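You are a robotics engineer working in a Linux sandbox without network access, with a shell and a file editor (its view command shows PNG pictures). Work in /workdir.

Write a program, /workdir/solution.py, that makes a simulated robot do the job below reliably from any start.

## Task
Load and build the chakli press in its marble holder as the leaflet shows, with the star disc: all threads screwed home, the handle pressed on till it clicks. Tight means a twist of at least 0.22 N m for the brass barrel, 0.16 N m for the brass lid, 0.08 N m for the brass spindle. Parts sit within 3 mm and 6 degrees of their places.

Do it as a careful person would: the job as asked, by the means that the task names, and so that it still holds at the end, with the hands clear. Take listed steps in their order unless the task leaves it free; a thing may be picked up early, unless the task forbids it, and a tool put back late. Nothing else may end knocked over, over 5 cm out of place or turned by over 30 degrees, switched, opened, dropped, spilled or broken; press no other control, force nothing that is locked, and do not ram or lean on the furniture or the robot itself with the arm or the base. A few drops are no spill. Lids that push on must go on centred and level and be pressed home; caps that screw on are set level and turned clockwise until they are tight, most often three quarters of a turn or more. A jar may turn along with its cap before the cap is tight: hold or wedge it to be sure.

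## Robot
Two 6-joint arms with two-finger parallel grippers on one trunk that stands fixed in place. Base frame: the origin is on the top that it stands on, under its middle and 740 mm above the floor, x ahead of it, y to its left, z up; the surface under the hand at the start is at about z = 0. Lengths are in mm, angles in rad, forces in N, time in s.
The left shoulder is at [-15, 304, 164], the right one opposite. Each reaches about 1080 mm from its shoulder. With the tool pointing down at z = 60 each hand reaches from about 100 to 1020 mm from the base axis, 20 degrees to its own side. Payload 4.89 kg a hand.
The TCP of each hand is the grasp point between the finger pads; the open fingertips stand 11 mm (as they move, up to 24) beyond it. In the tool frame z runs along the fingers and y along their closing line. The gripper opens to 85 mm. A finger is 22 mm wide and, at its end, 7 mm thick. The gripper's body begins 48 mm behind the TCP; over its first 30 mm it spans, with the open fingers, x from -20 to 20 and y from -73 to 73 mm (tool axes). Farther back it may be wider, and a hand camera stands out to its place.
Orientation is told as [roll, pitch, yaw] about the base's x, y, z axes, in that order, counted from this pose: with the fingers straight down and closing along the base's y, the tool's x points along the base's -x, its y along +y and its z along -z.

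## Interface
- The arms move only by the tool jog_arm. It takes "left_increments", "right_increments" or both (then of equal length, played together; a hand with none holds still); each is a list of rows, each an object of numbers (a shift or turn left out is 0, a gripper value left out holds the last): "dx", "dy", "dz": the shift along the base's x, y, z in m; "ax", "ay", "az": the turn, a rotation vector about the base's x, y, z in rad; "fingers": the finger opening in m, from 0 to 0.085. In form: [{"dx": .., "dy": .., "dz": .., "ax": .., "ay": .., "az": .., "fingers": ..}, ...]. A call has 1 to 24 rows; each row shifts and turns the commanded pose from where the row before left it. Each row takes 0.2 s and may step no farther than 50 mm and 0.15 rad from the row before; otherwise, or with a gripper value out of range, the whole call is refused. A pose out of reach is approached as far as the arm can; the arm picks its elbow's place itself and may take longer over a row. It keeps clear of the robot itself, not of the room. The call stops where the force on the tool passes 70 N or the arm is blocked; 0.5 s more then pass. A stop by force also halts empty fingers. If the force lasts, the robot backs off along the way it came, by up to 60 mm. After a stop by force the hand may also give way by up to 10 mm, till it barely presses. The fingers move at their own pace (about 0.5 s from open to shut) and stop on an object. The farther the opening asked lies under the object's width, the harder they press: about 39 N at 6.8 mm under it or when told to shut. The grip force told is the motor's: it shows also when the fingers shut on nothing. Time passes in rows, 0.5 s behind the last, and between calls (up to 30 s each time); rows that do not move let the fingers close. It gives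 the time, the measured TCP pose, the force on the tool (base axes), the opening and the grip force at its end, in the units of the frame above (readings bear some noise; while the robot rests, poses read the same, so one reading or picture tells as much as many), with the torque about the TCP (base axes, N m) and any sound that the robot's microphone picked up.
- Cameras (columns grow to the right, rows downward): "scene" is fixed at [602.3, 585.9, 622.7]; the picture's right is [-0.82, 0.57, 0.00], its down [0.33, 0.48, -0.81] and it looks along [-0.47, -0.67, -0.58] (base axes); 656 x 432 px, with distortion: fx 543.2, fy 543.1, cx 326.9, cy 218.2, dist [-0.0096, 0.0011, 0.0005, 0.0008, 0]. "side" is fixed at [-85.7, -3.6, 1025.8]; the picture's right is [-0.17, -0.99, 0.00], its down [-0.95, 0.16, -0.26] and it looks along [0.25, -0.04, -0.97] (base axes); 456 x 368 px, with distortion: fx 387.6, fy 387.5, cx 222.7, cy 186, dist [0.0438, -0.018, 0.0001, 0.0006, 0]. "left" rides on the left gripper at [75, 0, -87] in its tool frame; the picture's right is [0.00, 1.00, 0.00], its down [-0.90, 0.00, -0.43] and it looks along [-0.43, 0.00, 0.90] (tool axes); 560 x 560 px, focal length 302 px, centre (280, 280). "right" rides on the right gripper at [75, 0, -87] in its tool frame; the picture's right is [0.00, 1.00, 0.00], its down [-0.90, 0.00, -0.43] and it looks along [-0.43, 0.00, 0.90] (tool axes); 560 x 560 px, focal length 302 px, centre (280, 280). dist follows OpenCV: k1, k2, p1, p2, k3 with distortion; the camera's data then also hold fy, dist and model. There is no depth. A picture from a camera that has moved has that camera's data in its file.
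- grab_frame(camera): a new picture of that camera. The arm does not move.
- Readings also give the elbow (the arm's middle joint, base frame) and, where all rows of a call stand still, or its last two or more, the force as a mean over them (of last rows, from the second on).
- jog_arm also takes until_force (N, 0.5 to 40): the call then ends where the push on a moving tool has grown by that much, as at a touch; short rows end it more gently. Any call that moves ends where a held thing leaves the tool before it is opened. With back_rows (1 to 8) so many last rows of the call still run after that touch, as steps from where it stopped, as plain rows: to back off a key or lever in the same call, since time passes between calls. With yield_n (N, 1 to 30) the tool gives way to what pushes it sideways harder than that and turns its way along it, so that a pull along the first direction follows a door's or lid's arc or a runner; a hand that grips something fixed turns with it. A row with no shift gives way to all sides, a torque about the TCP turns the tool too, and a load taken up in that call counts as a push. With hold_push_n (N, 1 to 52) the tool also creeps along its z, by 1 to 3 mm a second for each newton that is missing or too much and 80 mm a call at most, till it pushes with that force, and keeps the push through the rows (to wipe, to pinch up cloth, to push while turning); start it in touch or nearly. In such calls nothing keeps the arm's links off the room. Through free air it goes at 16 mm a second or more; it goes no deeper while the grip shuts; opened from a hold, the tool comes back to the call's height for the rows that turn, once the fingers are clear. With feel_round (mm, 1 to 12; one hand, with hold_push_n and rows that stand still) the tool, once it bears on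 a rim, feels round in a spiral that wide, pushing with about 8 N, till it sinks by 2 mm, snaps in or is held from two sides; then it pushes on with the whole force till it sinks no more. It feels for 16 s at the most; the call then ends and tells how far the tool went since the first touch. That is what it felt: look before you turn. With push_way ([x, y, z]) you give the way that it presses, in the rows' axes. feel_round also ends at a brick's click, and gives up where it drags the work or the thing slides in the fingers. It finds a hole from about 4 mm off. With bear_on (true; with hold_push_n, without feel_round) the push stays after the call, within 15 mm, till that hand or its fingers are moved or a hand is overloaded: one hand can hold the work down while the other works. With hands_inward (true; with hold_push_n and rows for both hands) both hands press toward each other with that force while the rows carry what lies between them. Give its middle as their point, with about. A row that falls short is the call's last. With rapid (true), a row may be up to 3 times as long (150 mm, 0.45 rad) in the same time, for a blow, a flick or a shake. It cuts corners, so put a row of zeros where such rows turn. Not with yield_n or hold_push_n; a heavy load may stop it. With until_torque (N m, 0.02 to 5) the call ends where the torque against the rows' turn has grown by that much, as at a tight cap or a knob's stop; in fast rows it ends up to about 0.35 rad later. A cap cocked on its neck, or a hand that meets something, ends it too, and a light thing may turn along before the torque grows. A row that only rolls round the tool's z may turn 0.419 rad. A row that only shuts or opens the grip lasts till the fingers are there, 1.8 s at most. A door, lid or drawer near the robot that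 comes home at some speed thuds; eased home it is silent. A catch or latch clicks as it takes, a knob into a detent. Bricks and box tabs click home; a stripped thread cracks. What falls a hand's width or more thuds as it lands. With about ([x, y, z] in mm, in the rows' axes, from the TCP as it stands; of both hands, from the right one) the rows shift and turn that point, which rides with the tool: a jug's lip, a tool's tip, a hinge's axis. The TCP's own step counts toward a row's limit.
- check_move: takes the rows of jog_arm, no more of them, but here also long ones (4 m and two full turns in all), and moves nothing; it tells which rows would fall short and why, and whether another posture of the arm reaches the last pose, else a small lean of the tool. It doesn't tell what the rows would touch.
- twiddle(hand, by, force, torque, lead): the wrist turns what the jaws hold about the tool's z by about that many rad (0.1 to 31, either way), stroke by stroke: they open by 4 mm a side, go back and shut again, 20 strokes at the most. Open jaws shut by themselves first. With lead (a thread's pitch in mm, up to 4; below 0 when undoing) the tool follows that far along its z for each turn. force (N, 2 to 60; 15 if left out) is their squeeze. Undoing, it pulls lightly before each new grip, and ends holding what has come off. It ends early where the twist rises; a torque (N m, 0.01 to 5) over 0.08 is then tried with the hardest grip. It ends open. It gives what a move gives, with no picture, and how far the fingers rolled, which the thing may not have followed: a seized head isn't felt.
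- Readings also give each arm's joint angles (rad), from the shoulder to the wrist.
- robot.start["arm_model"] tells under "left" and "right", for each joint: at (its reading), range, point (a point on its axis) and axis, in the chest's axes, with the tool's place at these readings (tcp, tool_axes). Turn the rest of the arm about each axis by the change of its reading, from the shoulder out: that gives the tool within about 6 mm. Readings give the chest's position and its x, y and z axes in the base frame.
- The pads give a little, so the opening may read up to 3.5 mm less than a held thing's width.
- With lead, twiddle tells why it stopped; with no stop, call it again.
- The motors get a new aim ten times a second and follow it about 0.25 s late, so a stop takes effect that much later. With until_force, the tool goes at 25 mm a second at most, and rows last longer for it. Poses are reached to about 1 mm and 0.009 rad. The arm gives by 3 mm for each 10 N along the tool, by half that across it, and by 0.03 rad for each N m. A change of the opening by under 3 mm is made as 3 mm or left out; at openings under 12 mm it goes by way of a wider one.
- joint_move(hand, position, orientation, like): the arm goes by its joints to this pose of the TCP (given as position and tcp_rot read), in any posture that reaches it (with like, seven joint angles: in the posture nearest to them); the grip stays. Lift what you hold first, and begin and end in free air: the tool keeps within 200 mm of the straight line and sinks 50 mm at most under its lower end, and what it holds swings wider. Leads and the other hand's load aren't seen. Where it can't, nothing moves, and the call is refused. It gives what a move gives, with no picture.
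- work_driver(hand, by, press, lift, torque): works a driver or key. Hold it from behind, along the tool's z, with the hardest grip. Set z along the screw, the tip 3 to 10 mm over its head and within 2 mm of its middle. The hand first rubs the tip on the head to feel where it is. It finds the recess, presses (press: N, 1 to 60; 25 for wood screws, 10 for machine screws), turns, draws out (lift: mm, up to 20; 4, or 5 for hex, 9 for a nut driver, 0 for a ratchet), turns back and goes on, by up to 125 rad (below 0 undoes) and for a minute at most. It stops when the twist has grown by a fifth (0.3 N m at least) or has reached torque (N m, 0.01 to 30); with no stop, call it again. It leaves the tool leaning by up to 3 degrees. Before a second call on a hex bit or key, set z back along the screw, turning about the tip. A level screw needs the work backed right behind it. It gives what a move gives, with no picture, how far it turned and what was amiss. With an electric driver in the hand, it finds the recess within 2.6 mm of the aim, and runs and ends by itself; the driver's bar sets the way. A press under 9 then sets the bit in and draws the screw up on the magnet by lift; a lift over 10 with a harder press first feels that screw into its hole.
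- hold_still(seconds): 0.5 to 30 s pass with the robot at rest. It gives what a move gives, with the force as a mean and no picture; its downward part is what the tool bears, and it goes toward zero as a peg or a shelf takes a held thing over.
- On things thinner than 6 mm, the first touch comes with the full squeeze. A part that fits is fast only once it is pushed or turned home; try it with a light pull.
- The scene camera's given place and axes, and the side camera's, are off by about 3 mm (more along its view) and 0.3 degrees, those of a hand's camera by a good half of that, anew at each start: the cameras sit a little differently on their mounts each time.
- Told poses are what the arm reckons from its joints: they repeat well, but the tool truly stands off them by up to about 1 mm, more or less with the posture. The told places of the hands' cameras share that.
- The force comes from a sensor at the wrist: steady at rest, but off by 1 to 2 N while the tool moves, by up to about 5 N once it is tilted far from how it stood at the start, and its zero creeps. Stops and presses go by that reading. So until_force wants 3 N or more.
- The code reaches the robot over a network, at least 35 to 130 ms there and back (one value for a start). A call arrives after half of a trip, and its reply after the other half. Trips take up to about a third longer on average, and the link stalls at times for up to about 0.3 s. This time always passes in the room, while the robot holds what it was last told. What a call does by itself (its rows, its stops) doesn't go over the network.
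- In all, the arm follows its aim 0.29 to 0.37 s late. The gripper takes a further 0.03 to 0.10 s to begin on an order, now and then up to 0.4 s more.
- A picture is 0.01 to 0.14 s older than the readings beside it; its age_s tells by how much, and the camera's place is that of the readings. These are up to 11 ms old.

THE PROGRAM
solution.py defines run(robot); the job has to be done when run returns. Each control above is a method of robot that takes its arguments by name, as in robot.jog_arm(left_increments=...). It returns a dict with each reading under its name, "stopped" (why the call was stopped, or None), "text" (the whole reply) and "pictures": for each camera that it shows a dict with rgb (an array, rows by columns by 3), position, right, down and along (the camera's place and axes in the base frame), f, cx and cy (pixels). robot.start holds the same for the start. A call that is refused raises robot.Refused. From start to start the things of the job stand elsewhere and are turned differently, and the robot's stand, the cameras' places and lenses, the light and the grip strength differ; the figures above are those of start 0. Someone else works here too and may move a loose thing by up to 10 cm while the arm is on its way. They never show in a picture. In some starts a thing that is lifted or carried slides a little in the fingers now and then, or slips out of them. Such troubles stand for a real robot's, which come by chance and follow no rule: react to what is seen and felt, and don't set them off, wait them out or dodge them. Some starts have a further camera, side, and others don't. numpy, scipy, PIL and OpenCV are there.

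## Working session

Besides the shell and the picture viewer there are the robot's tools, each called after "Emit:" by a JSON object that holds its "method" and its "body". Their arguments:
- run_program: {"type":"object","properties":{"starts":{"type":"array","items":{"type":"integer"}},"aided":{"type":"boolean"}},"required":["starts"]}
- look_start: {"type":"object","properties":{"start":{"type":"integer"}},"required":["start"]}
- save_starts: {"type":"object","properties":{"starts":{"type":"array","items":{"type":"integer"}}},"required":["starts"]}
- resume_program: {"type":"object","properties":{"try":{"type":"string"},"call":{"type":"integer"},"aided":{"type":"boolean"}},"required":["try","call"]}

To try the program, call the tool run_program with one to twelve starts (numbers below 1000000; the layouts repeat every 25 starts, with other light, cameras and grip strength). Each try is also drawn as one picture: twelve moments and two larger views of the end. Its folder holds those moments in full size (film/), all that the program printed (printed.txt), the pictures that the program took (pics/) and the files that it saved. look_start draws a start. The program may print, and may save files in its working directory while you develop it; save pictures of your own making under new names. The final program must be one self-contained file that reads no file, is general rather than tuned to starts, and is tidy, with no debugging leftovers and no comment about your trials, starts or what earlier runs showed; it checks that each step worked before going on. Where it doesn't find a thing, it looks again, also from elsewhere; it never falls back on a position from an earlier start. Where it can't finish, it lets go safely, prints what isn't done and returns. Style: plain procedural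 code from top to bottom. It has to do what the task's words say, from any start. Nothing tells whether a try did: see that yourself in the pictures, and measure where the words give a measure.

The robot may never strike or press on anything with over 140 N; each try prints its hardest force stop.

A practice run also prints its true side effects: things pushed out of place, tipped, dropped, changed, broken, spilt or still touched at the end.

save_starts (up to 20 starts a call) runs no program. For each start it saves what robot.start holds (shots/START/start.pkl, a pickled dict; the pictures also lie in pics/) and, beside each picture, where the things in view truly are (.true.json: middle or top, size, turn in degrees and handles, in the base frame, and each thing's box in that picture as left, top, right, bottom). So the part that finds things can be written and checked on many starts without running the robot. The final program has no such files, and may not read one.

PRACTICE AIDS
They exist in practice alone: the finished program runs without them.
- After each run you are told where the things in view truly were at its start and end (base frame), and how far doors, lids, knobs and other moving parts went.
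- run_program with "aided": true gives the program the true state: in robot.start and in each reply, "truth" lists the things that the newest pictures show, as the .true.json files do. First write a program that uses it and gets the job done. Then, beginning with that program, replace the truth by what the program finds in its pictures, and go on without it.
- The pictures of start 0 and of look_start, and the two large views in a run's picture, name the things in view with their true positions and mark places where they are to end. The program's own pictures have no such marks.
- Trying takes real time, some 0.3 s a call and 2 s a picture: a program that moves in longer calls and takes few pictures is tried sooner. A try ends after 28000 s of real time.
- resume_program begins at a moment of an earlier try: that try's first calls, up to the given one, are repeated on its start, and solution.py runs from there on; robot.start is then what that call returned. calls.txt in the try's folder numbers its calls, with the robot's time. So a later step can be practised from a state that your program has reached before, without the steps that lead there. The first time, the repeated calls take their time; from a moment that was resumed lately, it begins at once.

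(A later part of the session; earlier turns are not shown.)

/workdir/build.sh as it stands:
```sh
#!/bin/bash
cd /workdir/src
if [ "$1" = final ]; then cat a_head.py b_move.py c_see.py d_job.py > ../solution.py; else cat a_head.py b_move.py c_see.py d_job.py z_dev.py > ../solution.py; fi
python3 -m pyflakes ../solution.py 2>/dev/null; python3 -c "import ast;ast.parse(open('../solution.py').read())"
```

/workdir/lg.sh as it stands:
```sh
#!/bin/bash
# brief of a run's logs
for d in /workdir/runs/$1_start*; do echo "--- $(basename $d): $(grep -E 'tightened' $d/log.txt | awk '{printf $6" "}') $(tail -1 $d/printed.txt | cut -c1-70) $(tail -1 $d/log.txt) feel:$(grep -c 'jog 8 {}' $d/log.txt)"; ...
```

```bash
cd /workdir && sed -n 1,300p src/d_job.py
```

```text
# ---------------------------------------------------------------- finding

def find_holder(robot, hand, cover=lambda: []):
    """Ends with the camera straight over the holder. Returns that view, or None."""
    height = safe_height()
    wider = [(np.array([x, y * SIDE[hand]]), max(height, 260)) for x, y in ((175, 0), (220, -60), (175, 80))]
    for spot, look_from in [(now["holder"], height)] + wider:
        for _ in range(4):
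            bring_camera_over(robot, hand, spot, look_from)
            view = look(robot, hand)
            seen = sightings(view, "holder", cover())
            if not seen:
                break
            now["holder"] = seen[0][0] * [1, 1, 0]
            if look_from == height and np.linalg.norm(now["holder"][:2] - spot[:2]) < 6:
                return view
            spot, look_from = now["holder"], height
    return None


def calibrate(robot, hand):
    """Finds how the hand camera really sits on its mount, from views of the holder all round."""
    for _ in range(3):
        views = [find_holder(robot, hand)]
        if views[0] is None:
            return False
        for yaw, back in ((3.1, 30), (0.0, 30), (-1.5, 0)):
            yaw *= SIDE[hand]
            travel(robot, hand, level(now["holder"] + about_z(yaw) @ [back, 0, 0], safe_height(), yaw))
            views.append(look(robot, hand))
        guess = np.r_[now["fix"][hand], now["holder"][:2], 0]
        for reach in (8, 4, 2):
            marks = []
            for view in views:
                view.update(camera(view["picture"], guess[:6]))
                middle = np.r_[guess[6:8], 0]
                built = [drum((33, 22), (28, now["top"])) + middle]
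                points, normals, out, found = edges(view, "holder", middle, np.eye(3), reach, built)
                keep = found & (points[:, 2] > 21.9)
                pixels = project(view, points) + out[:, None] * normals
                marks.append((view["picture"], points[keep] - middle, pixels[keep], normals[keep]))

            def misses(x):
                return [((project(camera(picture, x[:6]), points + np.r_[x[6:8], 0]) - pixels) * normals).sum(1) + x[8]
                        for picture, points, pixels, normals in marks]

            scale = np.array([2, 2, 4, 0.003, 0.003, 0.003, 100, 100, 0.3])
            start = np.r_[np.zeros(6), guess[6:8], 0]
            guess = least_squares(lambda x: np.concatenate(misses(x) + [(x - start) / scale]), guess,
                                  loss="cauchy", f_scale=reach / 4, x_scale=np.minimum(scale, 2)).x
        if all(len(miss) > 50 and np.median(abs(miss)) < 0.7 for miss in misses(guess)):
            now["fix"][hand], now["holder"] = guess[:6], np.r_[guess[6:8], 0]
            return True
    return False


def middle_of(name, place, turn):
    return place + turn[:, 2] * PARTS[name]["height"] / 2


def neighbours(spot):
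    """The bodies of the parts that were last seen waiting, but for one at this spot."""
    return [body for name in now["to do"][1:] if name in now["seen"]
            and np.linalg.norm((now["seen"][name][0] - spot)[:2]) > 20 for body in body_of(name, *now["seen"][name])]


def close_views(robot, hand, spot, fallen):
    """Views of a spot from close by: from straight above, then from a little to the side."""
    near_press = np.linalg.norm((spot - now["holder"])[:2]) < 170
    bring_camera_over(robot, hand, spot, safe_height() if near_press else 135)
    views = [look(robot, hand)]
    for shift in [(0, -60 * SIDE[hand]), (60 if spot[0] < 160 else -60, 0)][:2 if fallen else 1]:
        move(robot, hand, pose_of(hand) + np.r_[shift, 0, 0, 0, 0])
        views.append(look(robot, hand))
    return views


def close_fit(views, name, spot, fallen):
    """The place and turn of a part near a spot that fit all the views best, or None. It is taken to stand upright
    on the tray or the table unless the views clearly say otherwise."""
    part, cover, fits = PARTS[name], neighbours(spot), []
    swivel, reaches = 0.1 if "period" in part else 0, (10, 7, 4, 2, 2)
    for place, turn, _ in sightings(views[0], name, cover, fallen)[:3]:
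        stands = turn[2, 2] > 0.9
        if stands:
            fits.append(fit(views, name, place, turn, [5, 5, 15, 0, 0, swivel], cover=cover, reaches=reaches))
        for lean in [] if not fallen else [(0.3, 0), (-0.3, 0), (0, 0.3), (0, -0.3)] if stands else [(0, 0)]:
            *pose, share = fit(views, name, place, turn_of(lean + (0,)) @ turn, [5, 5, 15, 0.2, 0.2, 0.1],
                               cover=cover, reaches=reaches + (2,))
            if pose[1][2, 2] < np.cos(0.12):
                fits.append((*pose, share - 0.02))
    fits = [(place, turn, share) for place, turn, share in fits if share > 0.6 and -5 < lowest_of(name, place, turn) < 36
            and (name != "disc" or has_star(views[0], place, turn))]
    if not fits:
        return None
    place, turn, _ = max(fits, key=lambda found: found[2])
    if name == "barrel" and turn[2, 2] < 0.6:
        ways = (place, turn), end_for_end(name, place, turn)
        return max(ways, key=lambda way: sum(band_strength(view, *way) for view in views))
    if turn[2, 2] > 0.999:
        place[2] = 0 if place[2] < 1.2 else next((z for z in (4, part["foot"], 22) if -3 < place[2] - z < 4), place[2])
        place, turn, _ = fit(views[:1], name, place, turn, [3, 3, 0, 0, 0, swivel], cover=cover, reaches=(3, 2))
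    return place, turn


def find_part(robot, hand, name):
    """Looks over the table, then closely at what may be the part. Returns its place and turn, or None."""
    lookouts = ((160, 190, 240), (170, 20, 300), (170, 220, 330), (100, 100, 300), (220, 130, 280))
    for count, (x, y, height) in enumerate(lookouts):
        fallen = name in now["from"] or count > 1
        bring_camera_over(robot, hand, np.array([x, y * SIDE[hand]]), max(height, safe_height()))
        overview, tried = look(robot, hand), []
        for other in set(now["to do"][1:]) & set(WORK[hand]):
            for place, turn, _ in sightings(overview, other)[:1]:
                now["seen"][other] = np.r_[place[:2], max(place[2], 4)], turn
        for place, turn, _ in sightings(overview, name, fallen=fallen):
            spot = middle_of(name, place, turn)
            while len(tried) < 3 and all(np.linalg.norm((spot - other)[:2]) > 15 for other in tried):
                tried.append(spot)
                found = close_fit(close_views(robot, hand, spot, fallen), name, spot, fallen)
                if found:
                    spot = middle_of(name, *found)
                    if np.linalg.norm((spot - tried[-1])[:2]) <= 15:
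                        return found
    return None


# ---------------------------------------------------------------- taking and carrying

def lying_grips(hand, name, place, turn):
    """Poses that a lying part can be taken with: aslant from over its top end where there is room for that,
    or else square from above. The fingertips reach just under its axis."""
    part, poses = PARTS[name], []
    ends = [(place, turn), end_for_end(name, place, turn)][:2 if name == "dough" else 1]
    for pitch, along, (foot, way) in product((0.96, 0.7, 0), part["lying"], ends):
        yaw = np.arctan2(way[1, 2], way[0, 2]) + (0 if pitch else np.pi)
        angles = [0, pitch, USUAL[hand] + wrap(yaw - USUAL[hand], 2 * np.pi)]
        spot = foot + along * way[:, 2] + (tip_length(part["width"]) - 5) * turn_of(angles)[:, 2]
        pose = np.r_[spot + (5 * np.cos(pitch) + 11 * np.sin(pitch) - 9) * UP, angles]
        if pitch == 0 or (along > part["height"] / 2 - 5 and clearance(hand, name, pose) > 3):
            poses.append(pose)
    return poses


def grips(hand, name, place, turn):
    """Poses that a part can be taken with, the usual ones first."""
    part, axis, usual = PARTS[name], turn[:, 2], USUAL[hand]
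    if axis[2] < 0.6 and "lying" in part:
        return lying_grips(hand, name, place, turn)
    lean = Rotation.align_vectors([axis], [UP])[0].as_matrix()
    offs = {"ring": np.array([0, 1, -1]) * np.pi / 3, "handle": [0, 0.12, 0.24, np.pi, -np.pi]}.get(
        name, [0, 0.35, -0.35, 0.7, -0.7, 1.1, -1.1, 1.55, -1.55])
    first = usual + (wrap(yaw_of(lean.T @ turn) - usual, part["period"]) if "period" in part else 0)
    poses = []
    for yaw in first + SIDE[hand] * np.array(offs):
        roll, pitch, turned = Rotation.from_matrix(lean @ about_z(yaw)).as_euler("xyz")
        poses.append(np.r_[place + part["grip"] * axis, roll, pitch, yaw + wrap(turned - yaw, 2 * np.pi)])
    return poses


def clearance(hand, name, pose):
    """How far the open gripper, its camera and the wrist stay, at this pose, from the press, the other parts
    and the leaflet that slopes up behind them."""
    press = drum(*product((40, 55, 70), (2, 12, 22)), *product([29], np.linspace(22, now["top"], 12)))
    leaflet = [(145 + 0.72 * z, y, z) for y in range(-240, 241, 20) for z in range(0, 270, 15)]
    things = np.vstack([np.vstack([press, leaflet]) + now["holder"]] + neighbours(pose[:3]))
    x, y, z = ((things - pose[:3]) @ turn_of(pose[3:])).T
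    gape = PARTS[name]["gape"]
    from_gripper = np.max([abs(x) - np.interp(z, [0, 25, 80], [11, 20, 45]),
                           abs(y) - gape / 2 - np.interp(z, [-5, 28], [8, 32]), -z - tip_length(gape)], axis=0)
    from_camera = np.max([abs(x - LENS[0]) - 35, abs(y) - 35, LENS[2] - 30 - z], axis=0)
    from_wrist = [np.linalg.norm(things - joint, axis=1) - 85 for joint in wrist_joints(hand, pose)]
    return np.min([from_gripper, from_camera] + from_wrist)


def best_pose(robot, hand, name, poses, start, blocked=()):
    """Of the poses that the hand can come down to from the start height, the first with room round it, or else
    the roomiest; poses like those that were found blocked come last. None if none is in reach."""
    def drawback(pose):
        alike = [abs(wrap(pose[5] - other[5], np.pi)) < 0.5 and np.linalg.norm((pose - other)[:3]) < 12 for other in blocked]
        return sum(alike), round(40 * abs(pose[3]) - min(clearance(hand, name, pose), 3))
    return next((pose for pose in sorted(poses, key=drawback) if clearance(hand, name, pose) > (0 if abs(pose[4]) > 0.5 else -15)
                 and in_reach(robot, hand, route_to(hand, at_height(pose, start)) + [pose])), None)


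def shut_on(robot, hand, name):
    """Grips a part; the dough with no more squeeze than it needs."""
    part = PARTS[name]
    set_fingers(robot, hand, part["squeeze"])
    if name != "dough":
        return holds(hand, name)
    for less in (0.5, 1.0):
        if grip_force(robot, hand) > 0.7:
            return True
        set_fingers(robot, hand, part["squeeze"] + 7)
        set_fingers(robot, hand, part["squeeze"] - less)
    return has_load(robot, hand)


def held_place(hand, hold):
    """The place and turn of a part that the hand has in this hold."""
    return tcp(hand) + hand_axes(hand) @ hold["foot"], hand_axes(hand) @ hold["turn"]


def seen_sag(view, hand, name, hold, tries):
    """How far below the given hold a view shows the part; None if it doesn't show it there."""
    place, turn = held_place(hand, hold)
    fits = [fit([view], name, place - sag * UP, turn, [0, 0.7, 3, 0, 0, 0.02], about_z(wrist_yaw(hand)), reaches=(4, 3, 2))
            for sag in tries]
    seen, _, share = max(fits, key=lambda found: found[2])
    return place[2] - seen[2] if share > 0.25 else None


def take(robot, hand, name):
    """Finds a part and grips it. Returns how it sits in the hand, or None."""
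    part, blocked = PARTS[name], []
    for _ in range(5):
        rise(robot, hand, safe_height())
        set_fingers(robot, hand, part["gape"])
        found = find_part(robot, hand, name)
        if found is None:
            return None
        place, turn = found
        start = np.vstack(body_of(name, place, turn))[:, 2].max() + tip_length(part["gape"]) + 10
        grip = best_pose(robot, hand, name, grips(hand, name, place, turn), start, blocked)
        if grip is None or not travel(robot, hand, at_height(grip, start)):
            continue
        again, _, share = fit([look(robot, hand)], name, place, turn, [3, 3, 0, 0, 0, 0.03])
        if share < 0.35 or np.linalg.norm(again - place) > 5:
            continue
        trim(robot, hand, grip[:3] - tcp(hand))
        if sink(robot, hand, grip[2], force=6, step=3) and tcp(hand)[2] > grip[2] + 4:
            blocked.append(grip)
            continue
        if shut_on(robot, hand, name):
            if turn[:, 2] @ hand_axes(hand)[:, 2] < 0:
                place, turn = end_for_end(name, place, turn)
            upright = turn[2, 2] > 0.999
            now["from"].setdefault(name, place if upright else np.r_[place[:2], 4])
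            hold = dict(foot=(place - tcp(hand)) @ hand_axes(hand) * [1, 0, 1], upright=upright, taken=pose_of(hand),
                        turn=about_z(0 if name == "ring" else yaw_of(turn) - wrist_yaw(hand)) if upright else hand_axes(hand).T @ turn)
            hold["bias"] = seen_sag(look(robot, hand), hand, name, hold, [0]) if upright else 0
            if hold["bias"] is not None:
                return hold
        set_fingers(robot, hand, part["gape"])
    return None


def follow_slide(view, hand, name, hold):
    """Brings the hold up to date if the part has slid in the fingers. False if the view doesn't show it in them."""
    sag = seen_sag(view, hand, name, hold, range(-6, 16, 3)) if holds(hand, name) else None
    if sag is not None and not -3 < sag - hold["bias"] < 2:
        hold["foot"] = hold["foot"] - (sag - hold["bias"]) * UP
    return sag is not None


def holding_pose(hold, place, yaw):
    """The pose that has the held part upright at a place."""
    x, y, z = hold["turn"][:, 2]
    angles = [np.arctan2(y, z), -np.arcsin(x), yaw]
    return np.r_[place - turn_of(angles) @ hold["foot"], angles]


def bring_foot(robot, hand, hold, place, yaw):
    """Brings the held part upright to a place in free air."""
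    if not move(robot, hand, holding_pose(hold, place, yaw), pace=30):
        return False
    trim(robot, hand, place - held_place(hand, hold)[0])
    return True


def let_down(robot, hand, name, lowest, enough):
    """Lowers the TCP to the lowest height. Where the part catches before it is down far enough, the hand first
    lets the edge guide it in, and then feels round for the way."""
    def press(**how):
        jog(robot, hand, [{}] * 8, hold_push_n=3 if name == "dough" else 7, push_way=[0, 0, -1], **how)
    sink(robot, hand, lowest, force=3.5)
    if tcp(hand)[2] > enough and holds(hand, name):
        press(yield_n=1)
    if tcp(hand)[2] > enough + 1 and holds(hand, name) and name not in ("disc", "dough"):
        press(feel_round=3)
        press(yield_n=1)


def laying_pose(robot, hand, name, hold):
    """The pose that lays a part, held square across, in the middle of its tray so that it can be taken aslant."""
    middle = np.mean([now["from"][other] for other in WORK[hand] if other in now["from"]], axis=0)
    for room, turn in product((20, 6), (0, 0.5, -0.5, -1, -1.5, -2, -2.5, -3, 1, 1.5, 2)):
        yaw = USUAL[hand] + SIDE[hand] * turn
        pose = level(middle - about_z(yaw) @ middle_of(name, hold["foot"], hold["turn"]),
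                     4 - lowest_of(name, hold["foot"], hold["turn"]), yaw)
        laid = pose[:3] + about_z(yaw) @ hold["foot"], about_z(yaw) @ hold["turn"]
        aslant = [grip for grip in lying_grips(hand, name, *laid) if grip[4] and clearance(hand, name, grip) > room]
        if all(best_pose(robot, hand, name, poses, 80) is not None for poses in (aslant, [pose])):
            return pose
    return None


def put_back(robot, hand, name, hold):
    """Stands the held part upright where it was first taken from, or lays it ready for that, and lets go."""
```

```bash
cd /workdir && sed -n 300,545p src/d_job.py
```

```text
    """Stands the held part upright where it was first taken from, or lays it ready for that, and lets go."""
    now["carry"] = max(now["top"], 90) + 25 + np.linalg.norm(hold["foot"])
    rise(robot, hand, now["carry"])
    stands = hold["turn"][2, 2] > 0.5
    if stands:
        yaws = USUAL[hand] + SIDE[hand] * np.array([0, 0.5, -0.5, 1, -1, 1.5, -1.5, 2, -2, -2.5, -3, -3.5])
        poses = [holding_pose(hold, now["from"][name], yaw) for yaw in yaws]
        down = best_pose(robot, hand, name, poses, poses[0][2] + 35)
    else:
        down = laying_pose(robot, hand, name, hold)
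    if down is None or not travel(robot, hand, at_height(down, down[2] + 35)):
        down, stands = hold["taken"], False
        travel(robot, hand, at_height(down, down[2] + 35))
    trim(robot, hand, down[:3] - tcp(hand))
    if name == "spindle" and stands and has_load(robot, hand):
        let_down(robot, hand, name, down[2] - 3, down[2] + 8)
    elif has_load(robot, hand):
        sink(robot, hand, down[2] - 5, force=2.5 if name == "dough" else 4)
    if has_load(robot, hand):
        set_fingers(robot, hand, PARTS[name]["gape"])
    rise(robot, hand, now["carry"])


# ---------------------------------------------------------------- building

def aim(hand, name, view):
    """The axis that the part goes onto, measured on the top part of the press; None if that isn't seen."""
    if name == "ring":
        now["socket"] = socket_yaw(view, now["holder"])
        return now["holder"][:2]
    base = {"disc": "ring", "barrel": "ring", "spindle": "lid", "handle": "lid"}.get(name, "barrel")
    start = now["holder"] + PARTS[base]["home"] * UP
    yaws = now["socket"] + np.arange(3) * np.pi / 9 if base == "ring" else [0.0]
    slack = [2, 2, 0, 0, 0, 0.3 if base == "ring" else 0]
    place, turn, share = max((fit([view], base, start, about_z(yaw), slack, reaches=(4, 2, 2)) for yaw in yaws),
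                             key=lambda found: found[2])
    if share < 0.3 or np.linalg.norm(place - start) > 3:
        return None
    if base == "ring":
        now["socket"] = yaw_of(turn)
    return place[:2]


def start_thread(robot, hand, hold, weight):
    """Gives the part its first turn. True if a light pull then meets more than its weight."""
    about = [float(v) for v in (held_place(hand, hold)[0] - tcp(hand)) * [1, 1, 0]]
    rows = [{"az": -0.14}] * int((wrist_yaw(hand) - STROKE[hand][1]) / 0.14)
    jog(robot, hand, rows, hold_push_n=4, until_torque=0.08, about=about)
    for _ in range(5):
        jog(robot, hand, [{"dz": 0.0012}, {}, {}, {}])
        if push(hand) < weight - 1.1:
            return True
    return False


def set_in(robot, hand, name, hold, axis, yaw):
    """Lets the held part down into its place. True once it is there, and a thread has caught."""
    part = PARTS[name]
    hang, tips = -hold["foot"][2], tip_length(opening(hand))
    lowest, enough = part["seat"] - 2.5 + hang, part["seat"] + 1.5 + hang
    if name in ("ring", "disc", "dough", "piston"):
        lowest = max(lowest, now["top"] + tips + 1)
        enough = max(enough, lowest + 3)
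    bring_foot(robot, hand, hold, np.r_[axis, part["rim"] + 4 + max(tips - hang, 0)], yaw)
    jog(robot, hand, [{}] * 3)
    weight = push(hand)
    let_down(robot, hand, name, lowest, enough)
    felt = held_place(hand, hold)[0][:2]
    now["axis"] = axis if np.linalg.norm(felt - axis) < 1.8 else felt
    if not holds(hand, name):
        return False
    return start_thread(robot, hand, hold, weight) if "pitch" in part else tcp(hand)[2] < enough + 2.5


def carry_in(robot, hand, name, hold):
    """Carries the held part to the holder and sets it in. True if it is in."""
    for _ in range(4):
        now["carry"] = max(max(now["top"], 30 if name == "barrel" else 90) + 20 - hold["foot"][2], 135)
        rise(robot, hand, now["carry"])
        view = find_holder(robot, hand, lambda: body_of(name, *held_place(hand, hold))) if holds(hand, name) else None
        if view is None or not follow_slide(view, hand, name, hold):
            return False
        axis, yaw = aim(hand, name, view), USUAL[hand]
        if axis is None:
            continue
        if "period" in PARTS[name]:
            yaw += wrap(now["socket"] - yaw_of(hold["turn"]) - yaw, np.pi / 3)
        if not bring_foot(robot, hand, hold, np.r_[axis, max(now["top"] + 20, tcp(hand)[2] + hold["foot"][2])], yaw):
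            continue
        view = look(robot, hand)
        if name != "piston":
            follow_slide(view, hand, name, hold)
        again, _, share = fit([view], "holder", now["holder"], np.eye(3), [3, 3, 0, 0, 0, 0])
        if share > 0.3 and np.linalg.norm(again - now["holder"]) < 2.5 and set_in(robot, hand, name, hold, axis, yaw):
            return True
    return False


def regrip(robot, hand, name, foot, yaw):
    """Lets go, turns the hand back and grips the part again on its axis. Returns the twist read with free fingers."""
    part = PARTS[name]
    set_fingers(robot, hand, part["width"] + 10)
    roll_to(robot, hand, yaw)
    move(robot, hand, level(now["axis"], foot + part["grip"], yaw))
    trim(robot, hand, now["axis"] - tcp(hand)[:2])
    jog(robot, hand, [{}] * 3)
    free = twist(hand)
    set_fingers(robot, hand, 0)
    return free


def screw_home(robot, hand, name):
    """Turns the part clockwise stroke by stroke till it stops, then tightens it. Returns the twist reached."""
    part = PARTS[name]
    wound, unwound = STROKE[hand]
    thread = (part["seat"] - part["home"]) / part["pitch"] * 2 * np.pi
    turned, reached = USUAL[hand] - wrist_yaw(hand), 0.0
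    while turned < thread + 4 * np.pi and reached < 1.3 * part["tight"]:
        foot = max(part["seat"] - turned / (2 * np.pi) * part["pitch"], part["home"])
        regrip(robot, hand, name, foot, wound)
        if not holds(hand, name):
            break
        rate = 0.25 if turned < thread - 7 else 0.14
        stopped = jog(robot, hand, [{"az": -rate}] * int((wound - unwound) / rate), hold_push_n=4, until_torque=0.08)
        turned += max(wound - wrist_yaw(hand), 0.3)
        if not stopped:
            continue
        free = regrip(robot, hand, name, foot, wound - 2.1)
        before, step = wrist_yaw(hand), 0.02
        while before - wrist_yaw(hand) < 0.6 and reached < part["twist"]:
            jog(robot, hand, [{"az": -step}, {}, {}, {}], hold_push_n=5 if name == "spindle" else 8, bear_on=True)
            gain, reached = twist(hand) - free - reached, twist(hand) - free
            step = float(np.clip((part["twist"] + 0.02 - reached) * step / max(gain, 0.01), 0.015, min(2 * step, 0.04)))
        turned += before - wrist_yaw(hand)
    return reached


def feel_top(robot, hand, expected, width=0, beyond=3):
    """Touches down on the press with the fingertips, going no farther than so much beyond the expected height.
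    Returns the height where they stopped."""
    rise(robot, hand, max(now["top"], expected) + 40)
    set_fingers(robot, hand, width)
    tips = tip_length(width)
    move(robot, hand, level(now["axis"], max(now["top"], expected + 10) + tips + 4, USUAL[hand]))
    sink(robot, hand, expected - beyond + tips, force=3.5)
    return tcp(hand)[2] - tips


def press_handle(robot, hand):
    """Presses on the handle's hub with shut fingers till it clicks."""
    feel_top(robot, hand, PARTS["handle"]["seat"] + PARTS["handle"]["height"])
    for _ in range(14):
        jog(robot, hand, [{"dz": -0.0015}])
        if now["read"].get("heard"):
            return True
        if push(hand) > 45:
            break
    return False


def make_fast(robot, hand, name):
    """Screws or presses home a part that has been set in, lets go and checks its height. Returns what is amiss, or None."""
    part = PARTS[name]
    top = part["home"] + part["height"]
    reached = screw_home(robot, hand, name) if "pitch" in part else None
    set_fingers(robot, hand, part["gape"] - 3)
    if reached is not None:
        print(f"{name}: tightened with {reached:.2f} N m")
        if reached < part["tight"]:
            return "it did not get tight"
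    if name == "handle" and not press_handle(robot, hand):
        return "it did not click"
    if name != "dough":     # the dough is not to be pressed: the piston, felt for from just above, shows that it is down
        felt = feel_top(robot, hand, top, {"ring": 44, "barrel": 36}.get(name, 0), -1.5 if name == "piston" else 3.5)
        print(f"{name}: fingertips came down to {felt:.1f} mm, its top belongs at {top} mm")
        if abs(felt - top) > 2.8:
            return "it is not at its height"
    now["top"] = max(now["top"], top)
    return None


def do_step(robot, hand, name):
    """Does one step of the leaflet, anew if the part is lost or won't go in. Returns what is amiss, or None."""
    amiss = None
    for _ in range(6):
        hold = take(robot, hand, name)
        if hold is None:
            return "it could not be found or gripped"
        placed = hold["upright"] and carry_in(robot, hand, name, hold)
        if not placed and has_load(robot, hand):
            put_back(robot, hand, name, hold)
        now["carry"] = None
        amiss = make_fast(robot, hand, name) if placed else "it could not be set in its place"
        if placed and (amiss is None or name != "ring"):
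            break
    return amiss


def hand_over(robot, hand):
    """Parks the other arm out of the way and brings this one in, with the right elbow clear of the wall."""
    if hand == "right":
        rise(robot, "left", 400)
        rise(robot, "right", 350)
        route = [("left", 300, 200, 560, 0.0), ("left", 79, 137, 660, -1.01), ("right", 400, -300, 350, 0.0),
                 ("right", 370, -50, 350, 0.8), ("right", 175, 75, 260, 1.57)]
    else:
        rise(robot, "right", safe_height())
        route = [("right", 200, 75, 260, 1.57), ("right", 370, -50, 350, 1.0), ("right", 330, -250, 480, 1.0),
                 ("left", 260, 150, 450, -1.0), ("right", 220, -150, 660, 1.0), ("right", 79, -137, 660, 1.01),
                 ("left", 175, -75, 260, -1.57)]
    return all(move(robot, arm, level((x, y), z, yaw)) for arm, x, y, z, yaw in route)


def run(robot):
    to_do = WORK["right"] + WORK["left"]
    now.update({"read": robot.start, "to do": to_do, "fix": {hand: np.zeros(6) for hand in SIDE},
                "holder": np.array([175.0, 0.0, 0.0]), "top": 22, "carry": None, "seen": {}, "from": {}})
    working, amiss = None, None
    while to_do and amiss is None:
        hand = "right" if to_do[0] in WORK["right"] else "left"
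        try:
            if hand != working and not hand_over(robot, hand):
                amiss = "the arm could not get to the work"
            elif hand != working and not calibrate(robot, hand):
                amiss = "the holder was not found"
            else:
                amiss = do_step(robot, hand, to_do[0])
        except robot.Refused as refusal:
            amiss = f"a move was refused ({refusal})"
            if now["carry"] is not None:
                sink(robot, hand, 25, step=3)
                set_fingers(robot, hand, PARTS[to_do[0]]["gape"])
        working = hand
        if amiss is None:
            to_do.pop(0)
    rise(robot, working, max(now["top"], 90) + 105)
    set_fingers(robot, working, 85)
    if to_do:
        print(f"Stopped at the {to_do[0]}: {amiss}. Not done: {', '.join(to_do)}.")
    else:
        print("The press is loaded and built.")
```

```bash
cd /workdir && cat src/z_dev.py drop.py mk.sh; ./lg.sh 040 6
```

```text
# ================= development logging =================
import copy, pickle, functools, sys, traceback
np.set_printoptions(precision=2, suppress=True, linewidth=220)
TN=dict(holder='marble holder',ring='brass ring',disc='star disc',barrel='brass barrel',dough='chilled dough log',piston='brass piston',lid='brass lid',spindle='brass spindle',handle='wooden handle')
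DEV=dict(log=open('log.txt','w'),calls=0,truth={},views=[],depth=0)
def L(*a):
    print(f"[{DEV['calls']}]"+' '*DEV['depth'],*a,file=DEV['log'],flush=True)
def st(h):
    r=now['read']; return f"p{r[h+'_position']} r{r[h+'_tcp_rot']} F{r[h+'_ft_force']} T{r[h+'_wrist_torque']} w{r[h+'_width']} g{r[h+'_grip_force']}"
def tr(n):
    t=DEV['truth'].get(TN[n]); return None if t is None else (t['centre'],t['yaw'],t['tilt'],t['foot_top_z'])
class Spy:
    def __init__(s,r): s.r=r; s.start=r.start; s.Refused=r.Refused; s.see(r.start)
    def see(s,r):
        for t in r.get('truth') or []:
            o=DEV['truth'].get(t['name'])
            if o and (np.linalg.norm(np.array(o['centre'])-t['centre'])>2.5 or abs(o.get('tilt',0)-t.get('tilt',0))>2) and TN.get(DEV.get('held'))!=t['name']:
                L('!!MOVED',t['name'],o['centre'],o.get('yaw'),'->',t['centre'],t.get('yaw'),t.get('tilt'),t.get('foot_top_z'))
            DEV['truth'][t['name']]=t
    def __getattr__(s,n):
        f=getattr(s.r,n)
        def g(**k):
            DEV['calls']+=1; r=f(**k); s.see(r)
            if n=='check_move' and 'every row' not in r['text']: L('check:',r['text'][:160].replace('\n',' '))
            if 'leant on' in r['text']: L('PRESS',[l for l in r['text'].split('\n') if 'leant on' in l])
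            if 'hardest press' in r['text']:
                t=r['text']; t=t[t.index('hardest press'):].split('\n')[0][:90]
                if t!=DEV.get('press'): DEV['press']=t; L('PRESS',t)
            if n=='jog_arm':
                h='left' if 'left_increments' in k else 'right'
                if r['stopped'] or r.get('heard') or 'hold_push_n' in k:
                    now['read']=r; L('jog',len(k[h+'_increments']),{a:round(float(b),4) for a,b in k[h+'_increments'][0].items() if abs(b)>1e-5},st(h),str(r['stopped']).split('hand):')[-1][:70],r.get('heard') or '')
            return r
        return g
def trace(name,post):
    f=globals()[name]
    def g(*a,**k):
        DEV['depth']+=1
        try: r=f(*a,**k)
        finally: DEV['depth']-=1
        s=post(r,*a,**k)
        if s: L(name,s)
        return r
    globals()[name]=g
def _look(r,robot,h):
    DEV['views'].append(dict(call=DEV['calls'],hand=h,tag=sys._getframe(2).f_code.co_name,part=DEV.get('part'),pic={**r['picture'],'rgb':cv2.imencode('.jpg',np.asarray(r['picture']['rgb']),[1,97,cv2.IMWRITE_JPEG_SAMPLING_FACTOR,cv2.IMWRITE_JPEG_SAMPLING_FACTOR_444])[1]},pos=now['read'][h+'_position'],rot=now['read'][h+'_tcp_rot'],width=opening(h),fix=now['fix'][h],truth=dict(DEV['truth']),now=copy.deepcopy({k:v for k,v in now.items() if k!='read'})))
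def relhold(h,n):
    t=DEV['truth'].get(TN[n])
    return None if t is None else ((np.array(t['centre'])-tcp(h))@hand_axes(h)-[0,0,PARTS[n]['height']/2],t['tilt'])
def _take(r,robot,h,n):
    DEV['held']=n
    if r: r['foot0']=r['foot'].copy()
    return f"{n} {r and (r['foot'],round(float(yaw_of(r['turn'])),3))} {st(h)} TRUE {relhold(h,n)}"
trace('look',_look)
def ps(p,t): return f"{p.round(1).tolist()} yaw {np.degrees(yaw_of(t)):.1f}"+(f" axis {t[:,2]} tilt {np.degrees(np.arccos(t[2,2])):.0f}" if t[2,2]<0.9999 else '')
trace('sightings',lambda r,v,n,*a,**k:(n=='holder' or n==DEV.get('part')) and f"{n} {[(round(float(s),2),p.round(1).tolist(),int(t[2,2]<0.9)) for p,t,s in r[:3]]} TRUE {tr(n)}")
trace('calibrate',lambda r,robot,h:f"{r} {now['fix'][h][:3]} {np.degrees(now['fix'][h][3:])} {now['holder']} TRUE {tr('holder')}")
trace('take',_take)
trace('seen_sag',lambda r,v,h,n,hold,t:r is None and f"NOTE {n} {r} TRUE {relhold(h,n)}")
def _slide(r,v,h,n,hold):
    t=relhold(h,n)
    note='NOTE slide' if t and (abs(t[0][2]-hold['foot0'][2])>2.2 or t[1]>2 or abs(hold['foot'][2]-hold['foot0'][2])>0.1) else ''
    return f"{r} {note} {n} foot0 {hold['foot0']} foot {hold['foot']} TRUE {t} {st(h)}"
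trace('follow_slide',_slide)
def _found(r,robot,h,n):
    e=r and np.linalg.norm(middle_of(n,*r)-tr(n)[0])
    return f"{n} {'NOTE off' if not r or e>3.5 else ''} {r and ps(middle_of(n,*r),r[1])} TRUE {tr(n)}"
trace('find_part',_found)
trace('aim',lambda r,h,n,v:f"{r} holder {now['holder']} socket {np.degrees(now['socket']):.1f}")
trace('sink',lambda r,robot,h,z,**k:f"{r} to {z:.1f} {st(h)}")
trace('set_in',lambda r,robot,h,n,hold,ax,*a:f"{r} foot {held_place(h,hold)[0]} axis {ax} {now['axis']}")
trace('start_thread',lambda r,robot,h,hold,w:f"{r} weight {w} {st(h)}")
trace('regrip',lambda r,robot,h,*a:f"free {r} {st(h)}")
trace('best_pose',lambda r,robot,h,n,poses,*a:len(poses)>0 and (r is None or r is not poses[0]) and f"{'NOTE' if r is None else ''} {r} clear {[round(clearance(h,n,p)) for p in poses]}")
trace('put_back',lambda r,robot,h,n,hold:f"NOTE {n} {tr(n)}")
trace('move',lambda r,robot,h,goal,*a,**k:None if r else f"FAILED {goal} {st(h)}")
_do_step=do_step
def do_step(robot,h,n):
    DEV['part']=n; DEV['held']=None; L('=====',n,'t',now['read']['clock'])
    return _do_step(robot,h,n)
_print=print
def print(*a,**k):
    if 'file' in k: return _print(*a,**k)
    L('PRINT',*a)
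    if not ('fingertips came' in a[0] or 'tightened' in a[0]): _print(*a)
_run=run
def run(robot):
    try: _run(Spy(robot))
    except Exception: traceback.print_exc(); L(traceback.format_exc())
    finally:
        L('END t',now['read']['clock']); pickle.dump(DEV['views'],open('views.pkl','wb'))

# ---- dev only: injected drops
import random
RND=random.Random(); PLAN={}; ARMED=[None]
def plan(robot):
    RND.seed(int(np.asarray(robot.start['pictures']['scene']['rgb']).sum())+SEED)
    for n in RND.sample(POOL,COUNT): PLAN[n]=RND.uniform(0.15,0.95)
    L('NOTE plan',{k:round(v,2) for k,v in PLAN.items()})
_carry_in=carry_in
def carry_in(robot,h,n,hold):
    ARMED[0]=n if n in PLAN else None
    return _carry_in(robot,h,n,hold)
_jog=jog
def jog(robot,h,rows,**o):
    n=ARMED[0]
    if n and len(rows)>2 and abs(sum(r.get('dy',0) for r in rows))>0.03:
        k=max(int(PLAN.pop(n)*len(rows))-1,0); ARMED[0]=None
        rows=[dict(r) for r in rows]+[{},{},{}]; rows[k]['fingers']=(PARTS[n]['width']+8)/1000; rows[k+3]['fingers']=PARTS[n]['squeeze']/1000
        r=_jog(robot,h,rows,**o); _jog(robot,h,[{}]*4); look(robot,h); L('NOTE dropped',n,tr(n)); return r
    return _jog(robot,h,rows,**o)
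_run0=_run
def _run(robot):
    plan(robot); _run0(robot)
#!/bin/bash
# build a test program: library + dev helpers + given body
cd /workdir/src; cat a_head.py b_move.py c_see.py d_job.py z_dev.py /workdir/$1 > ../solution.py
--- 040_start65: 0.40 0.46 0.21  The press is loaded and built. [446] END t 705.6 feel:6
[196] follow_slide True NOTE slide dough foot0 [ -0.27 0. -64.1 ] foot [ -0.27 0. -66.51] TRUE (([ -1.1, 0.6, -63.9]), 0) p[184.4, 4.9, 188.9] w35.9 g1.0
--- 040_start66: 0.37 0.46 0.17  The press is loaded and built. [462] END t 727.2 feel:2
[105] follow_slide True NOTE slide barrel foot0 [ 0.42 0. -75.3 ] foot [ 0.42 0. -100.95] TRUE (([ -1.1, -0.4, -101.1]), 0) p[150.6, 63.1, 134.6] w44.8 g31.0
[107] follow_slide True NOTE slide barrel foot0 [ 0.42 0. -75.3 ] foot [ 0.42 0. -100.95] TRUE (([ -1.5 , -0.01, -101.5 ]), 0) p[151.0, -12.5, 153.0] w44.8 g30.7
[248] jog 6 {'dz': 0.02} p[122.6, -260.7, 115.1] w0.0 g22.4 the held thing left the tool; 
--- 040_start67: 0.47 0.40 0.24  The press is loaded and built. [446] END t 663.5 feel:3
--- 040_start68: 0.44 0.44 0.34  The press is loaded and built. [445] END t 664.4 feel:1
--- 040_start69: 0.41 0.53 0.20  The press is loaded and built. [440] END t 662.3 feel:0
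--- 040_start70: 0.38 0.46 0.20  The press is loaded and built. [444] END t 689.7 feel:2
[419] follow_slide True NOTE slide handle foot0 [ 0.22 0. -28.3 ] foot [ 0.22 0. -24.33] TRUE (([ 0.44, 0.64, -28. ]), 0) p[171.4, -53.6, 234.0] w22.0 g41.0
[422] follow_slide True NOTE slide handle foot0 [ 0.22 0. -28.3 ] foot [ 0.22 0. -28.16] TRUE (([ -0.12, -0.53, -28. ]), 0) p[171.4, 20.7, 235.0] w22.0 g40.2
--- 040_start71: 0.37 0.30 0.22  The press is loaded and built. [454] END t 683.9 feel:5
[270] follow_slide True NOTE slide lid foot0 [ -0.16 0. -22.8 ] foot [ -0.16 0. -24.85] TRUE (([ 0.03, -0.03, -24.9 ]), 1) p[150.0, -4.0, 146.9] w52.8 g30.8
[345] follow_slide True NOTE slide spindle foot0 [ 0.38 0. -76.2 ] foot [ 0.38 0. -78.38] TRUE (([ 0.08, 0.89, -78.2 ]), 1) p[150.0, -78.0, 214.2] w25.2 g31.5
[347] follow_slide True NOTE slide spindle foot0 [ 0.38 0. -76.2 ] foot [ 0.38 0. -78.38] TRUE (([ 0.7, 0.6, -78.5]), 1) p[150.4, -3.3, 216.5] w25.2 g30.4
--- 040_start72: 0.38 0.40 0.21  The press is loaded and built. [463] END t 716.5 feel:0
[415] !!MOVED wooden handle [57.0, -209.0, 13.0] -98.0 -> [127.0, -238.0, 13.0] -102.0 0 [4.0, 22.0]
[416] !!MOVED wooden handle [127.0, -238.0, 13.0] -102.0 -> [134.0, -241.0, 13.0] -101.0 0 [4.0, 22.0]
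--- 040_start73: 0.42 0.45 0.24  The press is loaded and built. [475] END t 696.8 feel:5
[191] jog 6 {'dz': 0.02} p[220.8, -184.9, 185.8] w35.2 g0.1 the held thing left the tool; 
[194] seen_sag NOTE dough None TRUE (([ 117.97, 67.71, -184.43]), 0)
[194] follow_slide False NOTE slide dough foot0 [ -0.48 -0. -63.6 ] foot [ -0.48 -0. -63.6 ] TRUE (([ 117.97, 67.71, -184.43]), 0) p[153.6, -61.9, 187.7] w35.2 g0.0
[254] follow_slide True NOTE slide piston foot0 [ 0.33 -0. -38. ] foot [ 0.33 0. -34.65] TRUE (([ 1.2 , 0.05, -37.2 ]), 0) p[154.0, -61.8, 161.2] w16.1 g40.9
--- 040_start74: 0.40 0.43 0.27  The press is loaded and built. [439] END t 682.1 feel:0
--- 040_start75: 0.38 0.32 0.36  The press is loaded and built. [446] END t 677.6 feel:0
--- 040_start76: 0.50 0.40 0.31  The press is loaded and built. [451] END t 676.1 feel:4
[49] !!MOVED marble holder [189.0, -9.0, 11.0] -58.0 -> [187.0, -12.0, 11.0] -58.0 0 [0.0, 22.0]
[202] follow_slide True NOTE slide dough foot0 [ 0.17 0. -64.19] foot [ 0.17 0. -67.94] TRUE (([ 1.32, 0.32, -67.4 ]), 0) p[186.6, -85.6, 188.4] w35.6 g1.5
[205] follow_slide True NOTE slide dough foot0 [ 0.17 0. -64.19] foot [ 0.17 0. -67.94] TRUE (([ 0.76, 0.7 , -67.2 ]), 0) p[186.3, -10.4, 192.2] w35.6 g1.0
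```

```bash
cd /workdir && cat sh.sh; sed -n 1,40p runs/040_start76/log.txt | cut -c1-220; ./build.sh final; awk '{ if (length($0)>125) print FILENAME": "FNR": "length($0) }' solution.py
```

```text
#!/bin/bash
# show part of a log: run start part [n]
awk -v p="$3" '/=====/{on=($0~p)} on' /workdir/runs/$1_start$2/log.txt | sed -E 's/ r\[[^]]*\]//; s/the commanded.*//; s/array//g; s/ +/ /g; s/the force on the tool changed by as much as was asked/TOUCH/' | cut -c1-${5:-200} | head -${4:-40}
[10]  sightings holder [(0.99, [189.9, -5.2, -6.3], 0)] TRUE ([189.0, -9.0, 11.0], -58.0, 0, [0.0, 22.0])
[13]  sightings holder [(0.99, [189.7, -5.1, -6.4], 0)] TRUE ([189.0, -9.0, 11.0], -58.0, 0, [0.0, 22.0])
[20] calibrate True [ 2.35  0.6  -6.29] [ 0.23 -0.04  0.09] [187.36  -8.06   0.  ] TRUE ([189.0, -9.0, 11.0], -58.0, 0, [0.0, 22.0])
[20] ===== ring t 35.1
[25]   sightings ring [(0.99, [239.0, 273.2, 3.8], 0), (0.99, [239.0, 273.2, 3.8], 0), (0.76, [238.8, 273.1, 4.1], 0)] TRUE ([241.0, 273.0, 13.0], -88.0, 0, [4.0, 22.0])
[30]   sightings ring [(0.99, [239.1, 273.6, 3.7], 0), (0.99, [239.1, 273.6, 3.7], 0)] TRUE ([241.0, 273.0, 13.0], -88.0, 0, [4.0, 22.0])
[30]  find_part ring  [239.1, 273.6, 13.0] yaw 32.2 TRUE ([241.0, 273.0, 13.0], -88.0, 0, [4.0, 22.0])
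[35]  sink False to 34.0 p[239.3, 273.7, 34.2] r[0.0, -0.002, 1.607] F[-0.5, -0.3, 0.9] T[0.01, -0.08, 0.0] w68.0 g0.0
[37] take ring (array([ -0.13,   0.  , -30.3 ]), 0.0) p[239.4, 273.7, 34.3] r[-0.002, -0.002, 1.607] F[-0.7, 0.4, 0.9] T[-0.06, -0.12, 0.02] w54.0 g36.3 TRUE (array([ -0.76,  -0.53, -30.3 ]), 0)
[41] sightings holder [(0.99, [187.5, -8.1, -0.6], 0)] TRUE ([189.0, -9.0, 11.0], -58.0, 0, [0.0, 22.0])
[41] follow_slide True  ring foot0 [ -0.13   0.   -30.3 ] foot [ -0.13   0.   -30.3 ] TRUE (array([ -0.96,  -0.35, -30.7 ]), 0) p[187.6, 67.0, 140.7] r[-0.002, 0.002, 1.574] F[-0.7, -0.6, -0.7] T[0.08, -0.11, 0.0] w54.0 
[41] aim [187.49  -8.15] holder [187.49  -8.15  -0.  ] socket 62.4
[43] follow_slide True  ring foot0 [ -0.13   0.   -30.3 ] foot [ -0.13   0.   -30.3 ] TRUE (array([ -0.43,  -0.9 , -30.9 ]), 0) p[187.4, -8.3, 139.9] r[0.002, -0.004, 1.091] F[-0.3, 0.3, -0.3] T[-0.05, -0.04, 0.01] w54.0
[47]   jog 14 {'dz': -0.0009} p[187.9, -8.6, 53.7] r[0.002, 0.002, 1.082] F[-0.3, -0.6, 0.2] T[0.08, -0.1, 0.0] w54.0 g36.7  the force on the tool changed by as much as was asked; the commanded  
[47]  sink True to 43.1 p[187.9, -8.6, 53.7] r[0.002, 0.002, 1.082] F[-0.3, -0.6, 0.2] T[0.08, -0.1, 0.0] w54.0 g36.7
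[48]  jog 8 {} p[188.0, -8.2, 47.3] r[0.0, 0.002, 1.084] F[-1.3, 0.0, 2.9] T[-0.03, -0.1, -0.01] w54.0 g36.5 None 
[49]  !!MOVED marble holder [189.0, -9.0, 11.0] -58.0 -> [187.0, -12.0, 11.0] -58.0 0 [0.0, 22.0]
[49]  jog 8 {} p[186.7, -12.3, 46.8] r[0.007, 0.0, 1.066] F[4.5, 0.9, 6.6] T[0.14, -0.24, 0.06] w54.0 g36.8 None 
[50]  jog 8 {} p[186.8, -12.4, 46.8] r[0.009, 0.002, 1.068] F[-1.5, 1.8, 3.3] T[0.2, -0.32, 0.04] w54.0 g36.8 None 
[50] set_in True foot [186.47 -12.44  16.5 ] axis [187.49  -8.15] [186.47 -12.44]
[55]  jog 18 {'dz': -0.001} p[186.0, -12.9, 53.3] r[0.005, 0.002, 1.572] F[-1.2, 0.2, 1.2] T[-0.02, -0.18, 0.03] w44.8 g0.0  the force on the tool changed by as much as was asked; the commanded  
[55] sink True to 50.3 p[186.0, -12.9, 53.3] r[0.005, 0.002, 1.572] F[-1.2, 0.2, 1.2] T[-0.02, -0.18, 0.03] w44.8 g0.0
[55] PRINT ring: fingertips came down to 31.5 mm, its top belongs at 32 mm
[55] ===== disc t 97.8
[60]   sightings disc [(1.0, [131.7, 226.4, 17.8], 0)] TRUE ([133.0, 227.0, 15.0], -88.0, 0, [14.0, 16.0])
[65]   sightings disc [(1.0, [131.2, 226.9, 16.3], 0)] TRUE ([133.0, 227.0, 15.0], -88.0, 0, [14.0, 16.0])
[65]  find_part disc  [131.3, 226.8, 15.0] yaw 0.0 TRUE ([133.0, 227.0, 15.0], -88.0, 0, [14.0, 16.0])
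[70]  sink False to 32.5 p[131.0, 227.2, 32.7] r[0.0, -0.002, 1.569] F[-0.6, -0.1, 0.6] T[0.02, -0.1, 0.01] w58.3 g0.1
[72] take disc (array([ -0.39,  -0.  , -18.8 ]), -1.569) p[131.0, 227.2, 32.8] r[0.0, -0.002, 1.569] F[-0.6, -0.2, 0.9] T[0.01, -0.11, 0.01] w44.0 g19.6 TRUE (array([ -0.23,  -1.  , -18.8 ]), 2)
[76] sightings holder [(0.99, [185.6, -12.0, -0.5], 0)] TRUE ([187.0, -12.0, 11.0], -58.0, 0, [0.0, 22.0])
[76] follow_slide True  disc foot0 [ -0.39  -0.   -18.8 ] foot [ -0.39  -0.   -18.8 ] TRUE (array([ -0.42,  -0.64, -18.3 ]), 2) p[187.4, 66.4, 134.3] r[0.002, -0.001, 1.569] F[-1.3, 0.9, 0.6] T[-0.14, -0.2, 0.01] w44.0 g
[76] aim [185.48 -12.62] holder [185.57 -11.96  -0.  ] socket 60.9
[78] follow_slide True  disc foot0 [ -0.39  -0.   -18.8 ] foot [ -0.39  -0.   -18.8 ] TRUE (array([ -0.32,  -0.44, -18.6 ]), 2) p[185.6, -11.7, 134.6] r[0.002, -0.001, 1.569] F[-0.4, 0.1, 0.4] T[-0.03, -0.07, 0.02] w44.0
[81]  sink False to 54.8 p[185.9, -12.7, 54.1] r[-0.007, -0.002, 1.578] F[-0.6, -0.4, 0.7] T[0.05, -0.1, 0.01] w44.0 g20.4
[81] set_in True foot [186.03 -13.05  35.3 ] axis [185.48 -12.62] [185.48 -12.62]
[86]  jog 21 {'dz': -0.001} p[184.7, -12.6, 42.4] r[0.002, 0.0, 1.569] F[-0.4, -0.2, 1.2] T[-0.02, -0.05, 0.01] w0.0 g26.4  the force on the tool changed by as much as was asked; the commanded  
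[86] sink True to 39.5 p[184.7, -12.6, 42.4] r[0.002, 0.0, 1.569] F[-0.4, -0.2, 1.2] T[-0.02, -0.05, 0.01] w0.0 g26.4
[86] PRINT disc: fingertips came down to 18.4 mm, its top belongs at 19 mm
[86] ===== barrel t 131.0
[91]   sightings barrel [(0.76, [243.2, 186.6, 2.8], 0), (0.76, [243.2, 186.6, 2.7], 0)] TRUE ([244.0, 186.0, 47.0], -88.0, 0, [4.0, 89.0])
solution.py: 414: 129
solution.py: 423: 130
solution.py: 427: 133
solution.py: 465: 126
solution.py: 659: 129
solution.py: 718: 135
```

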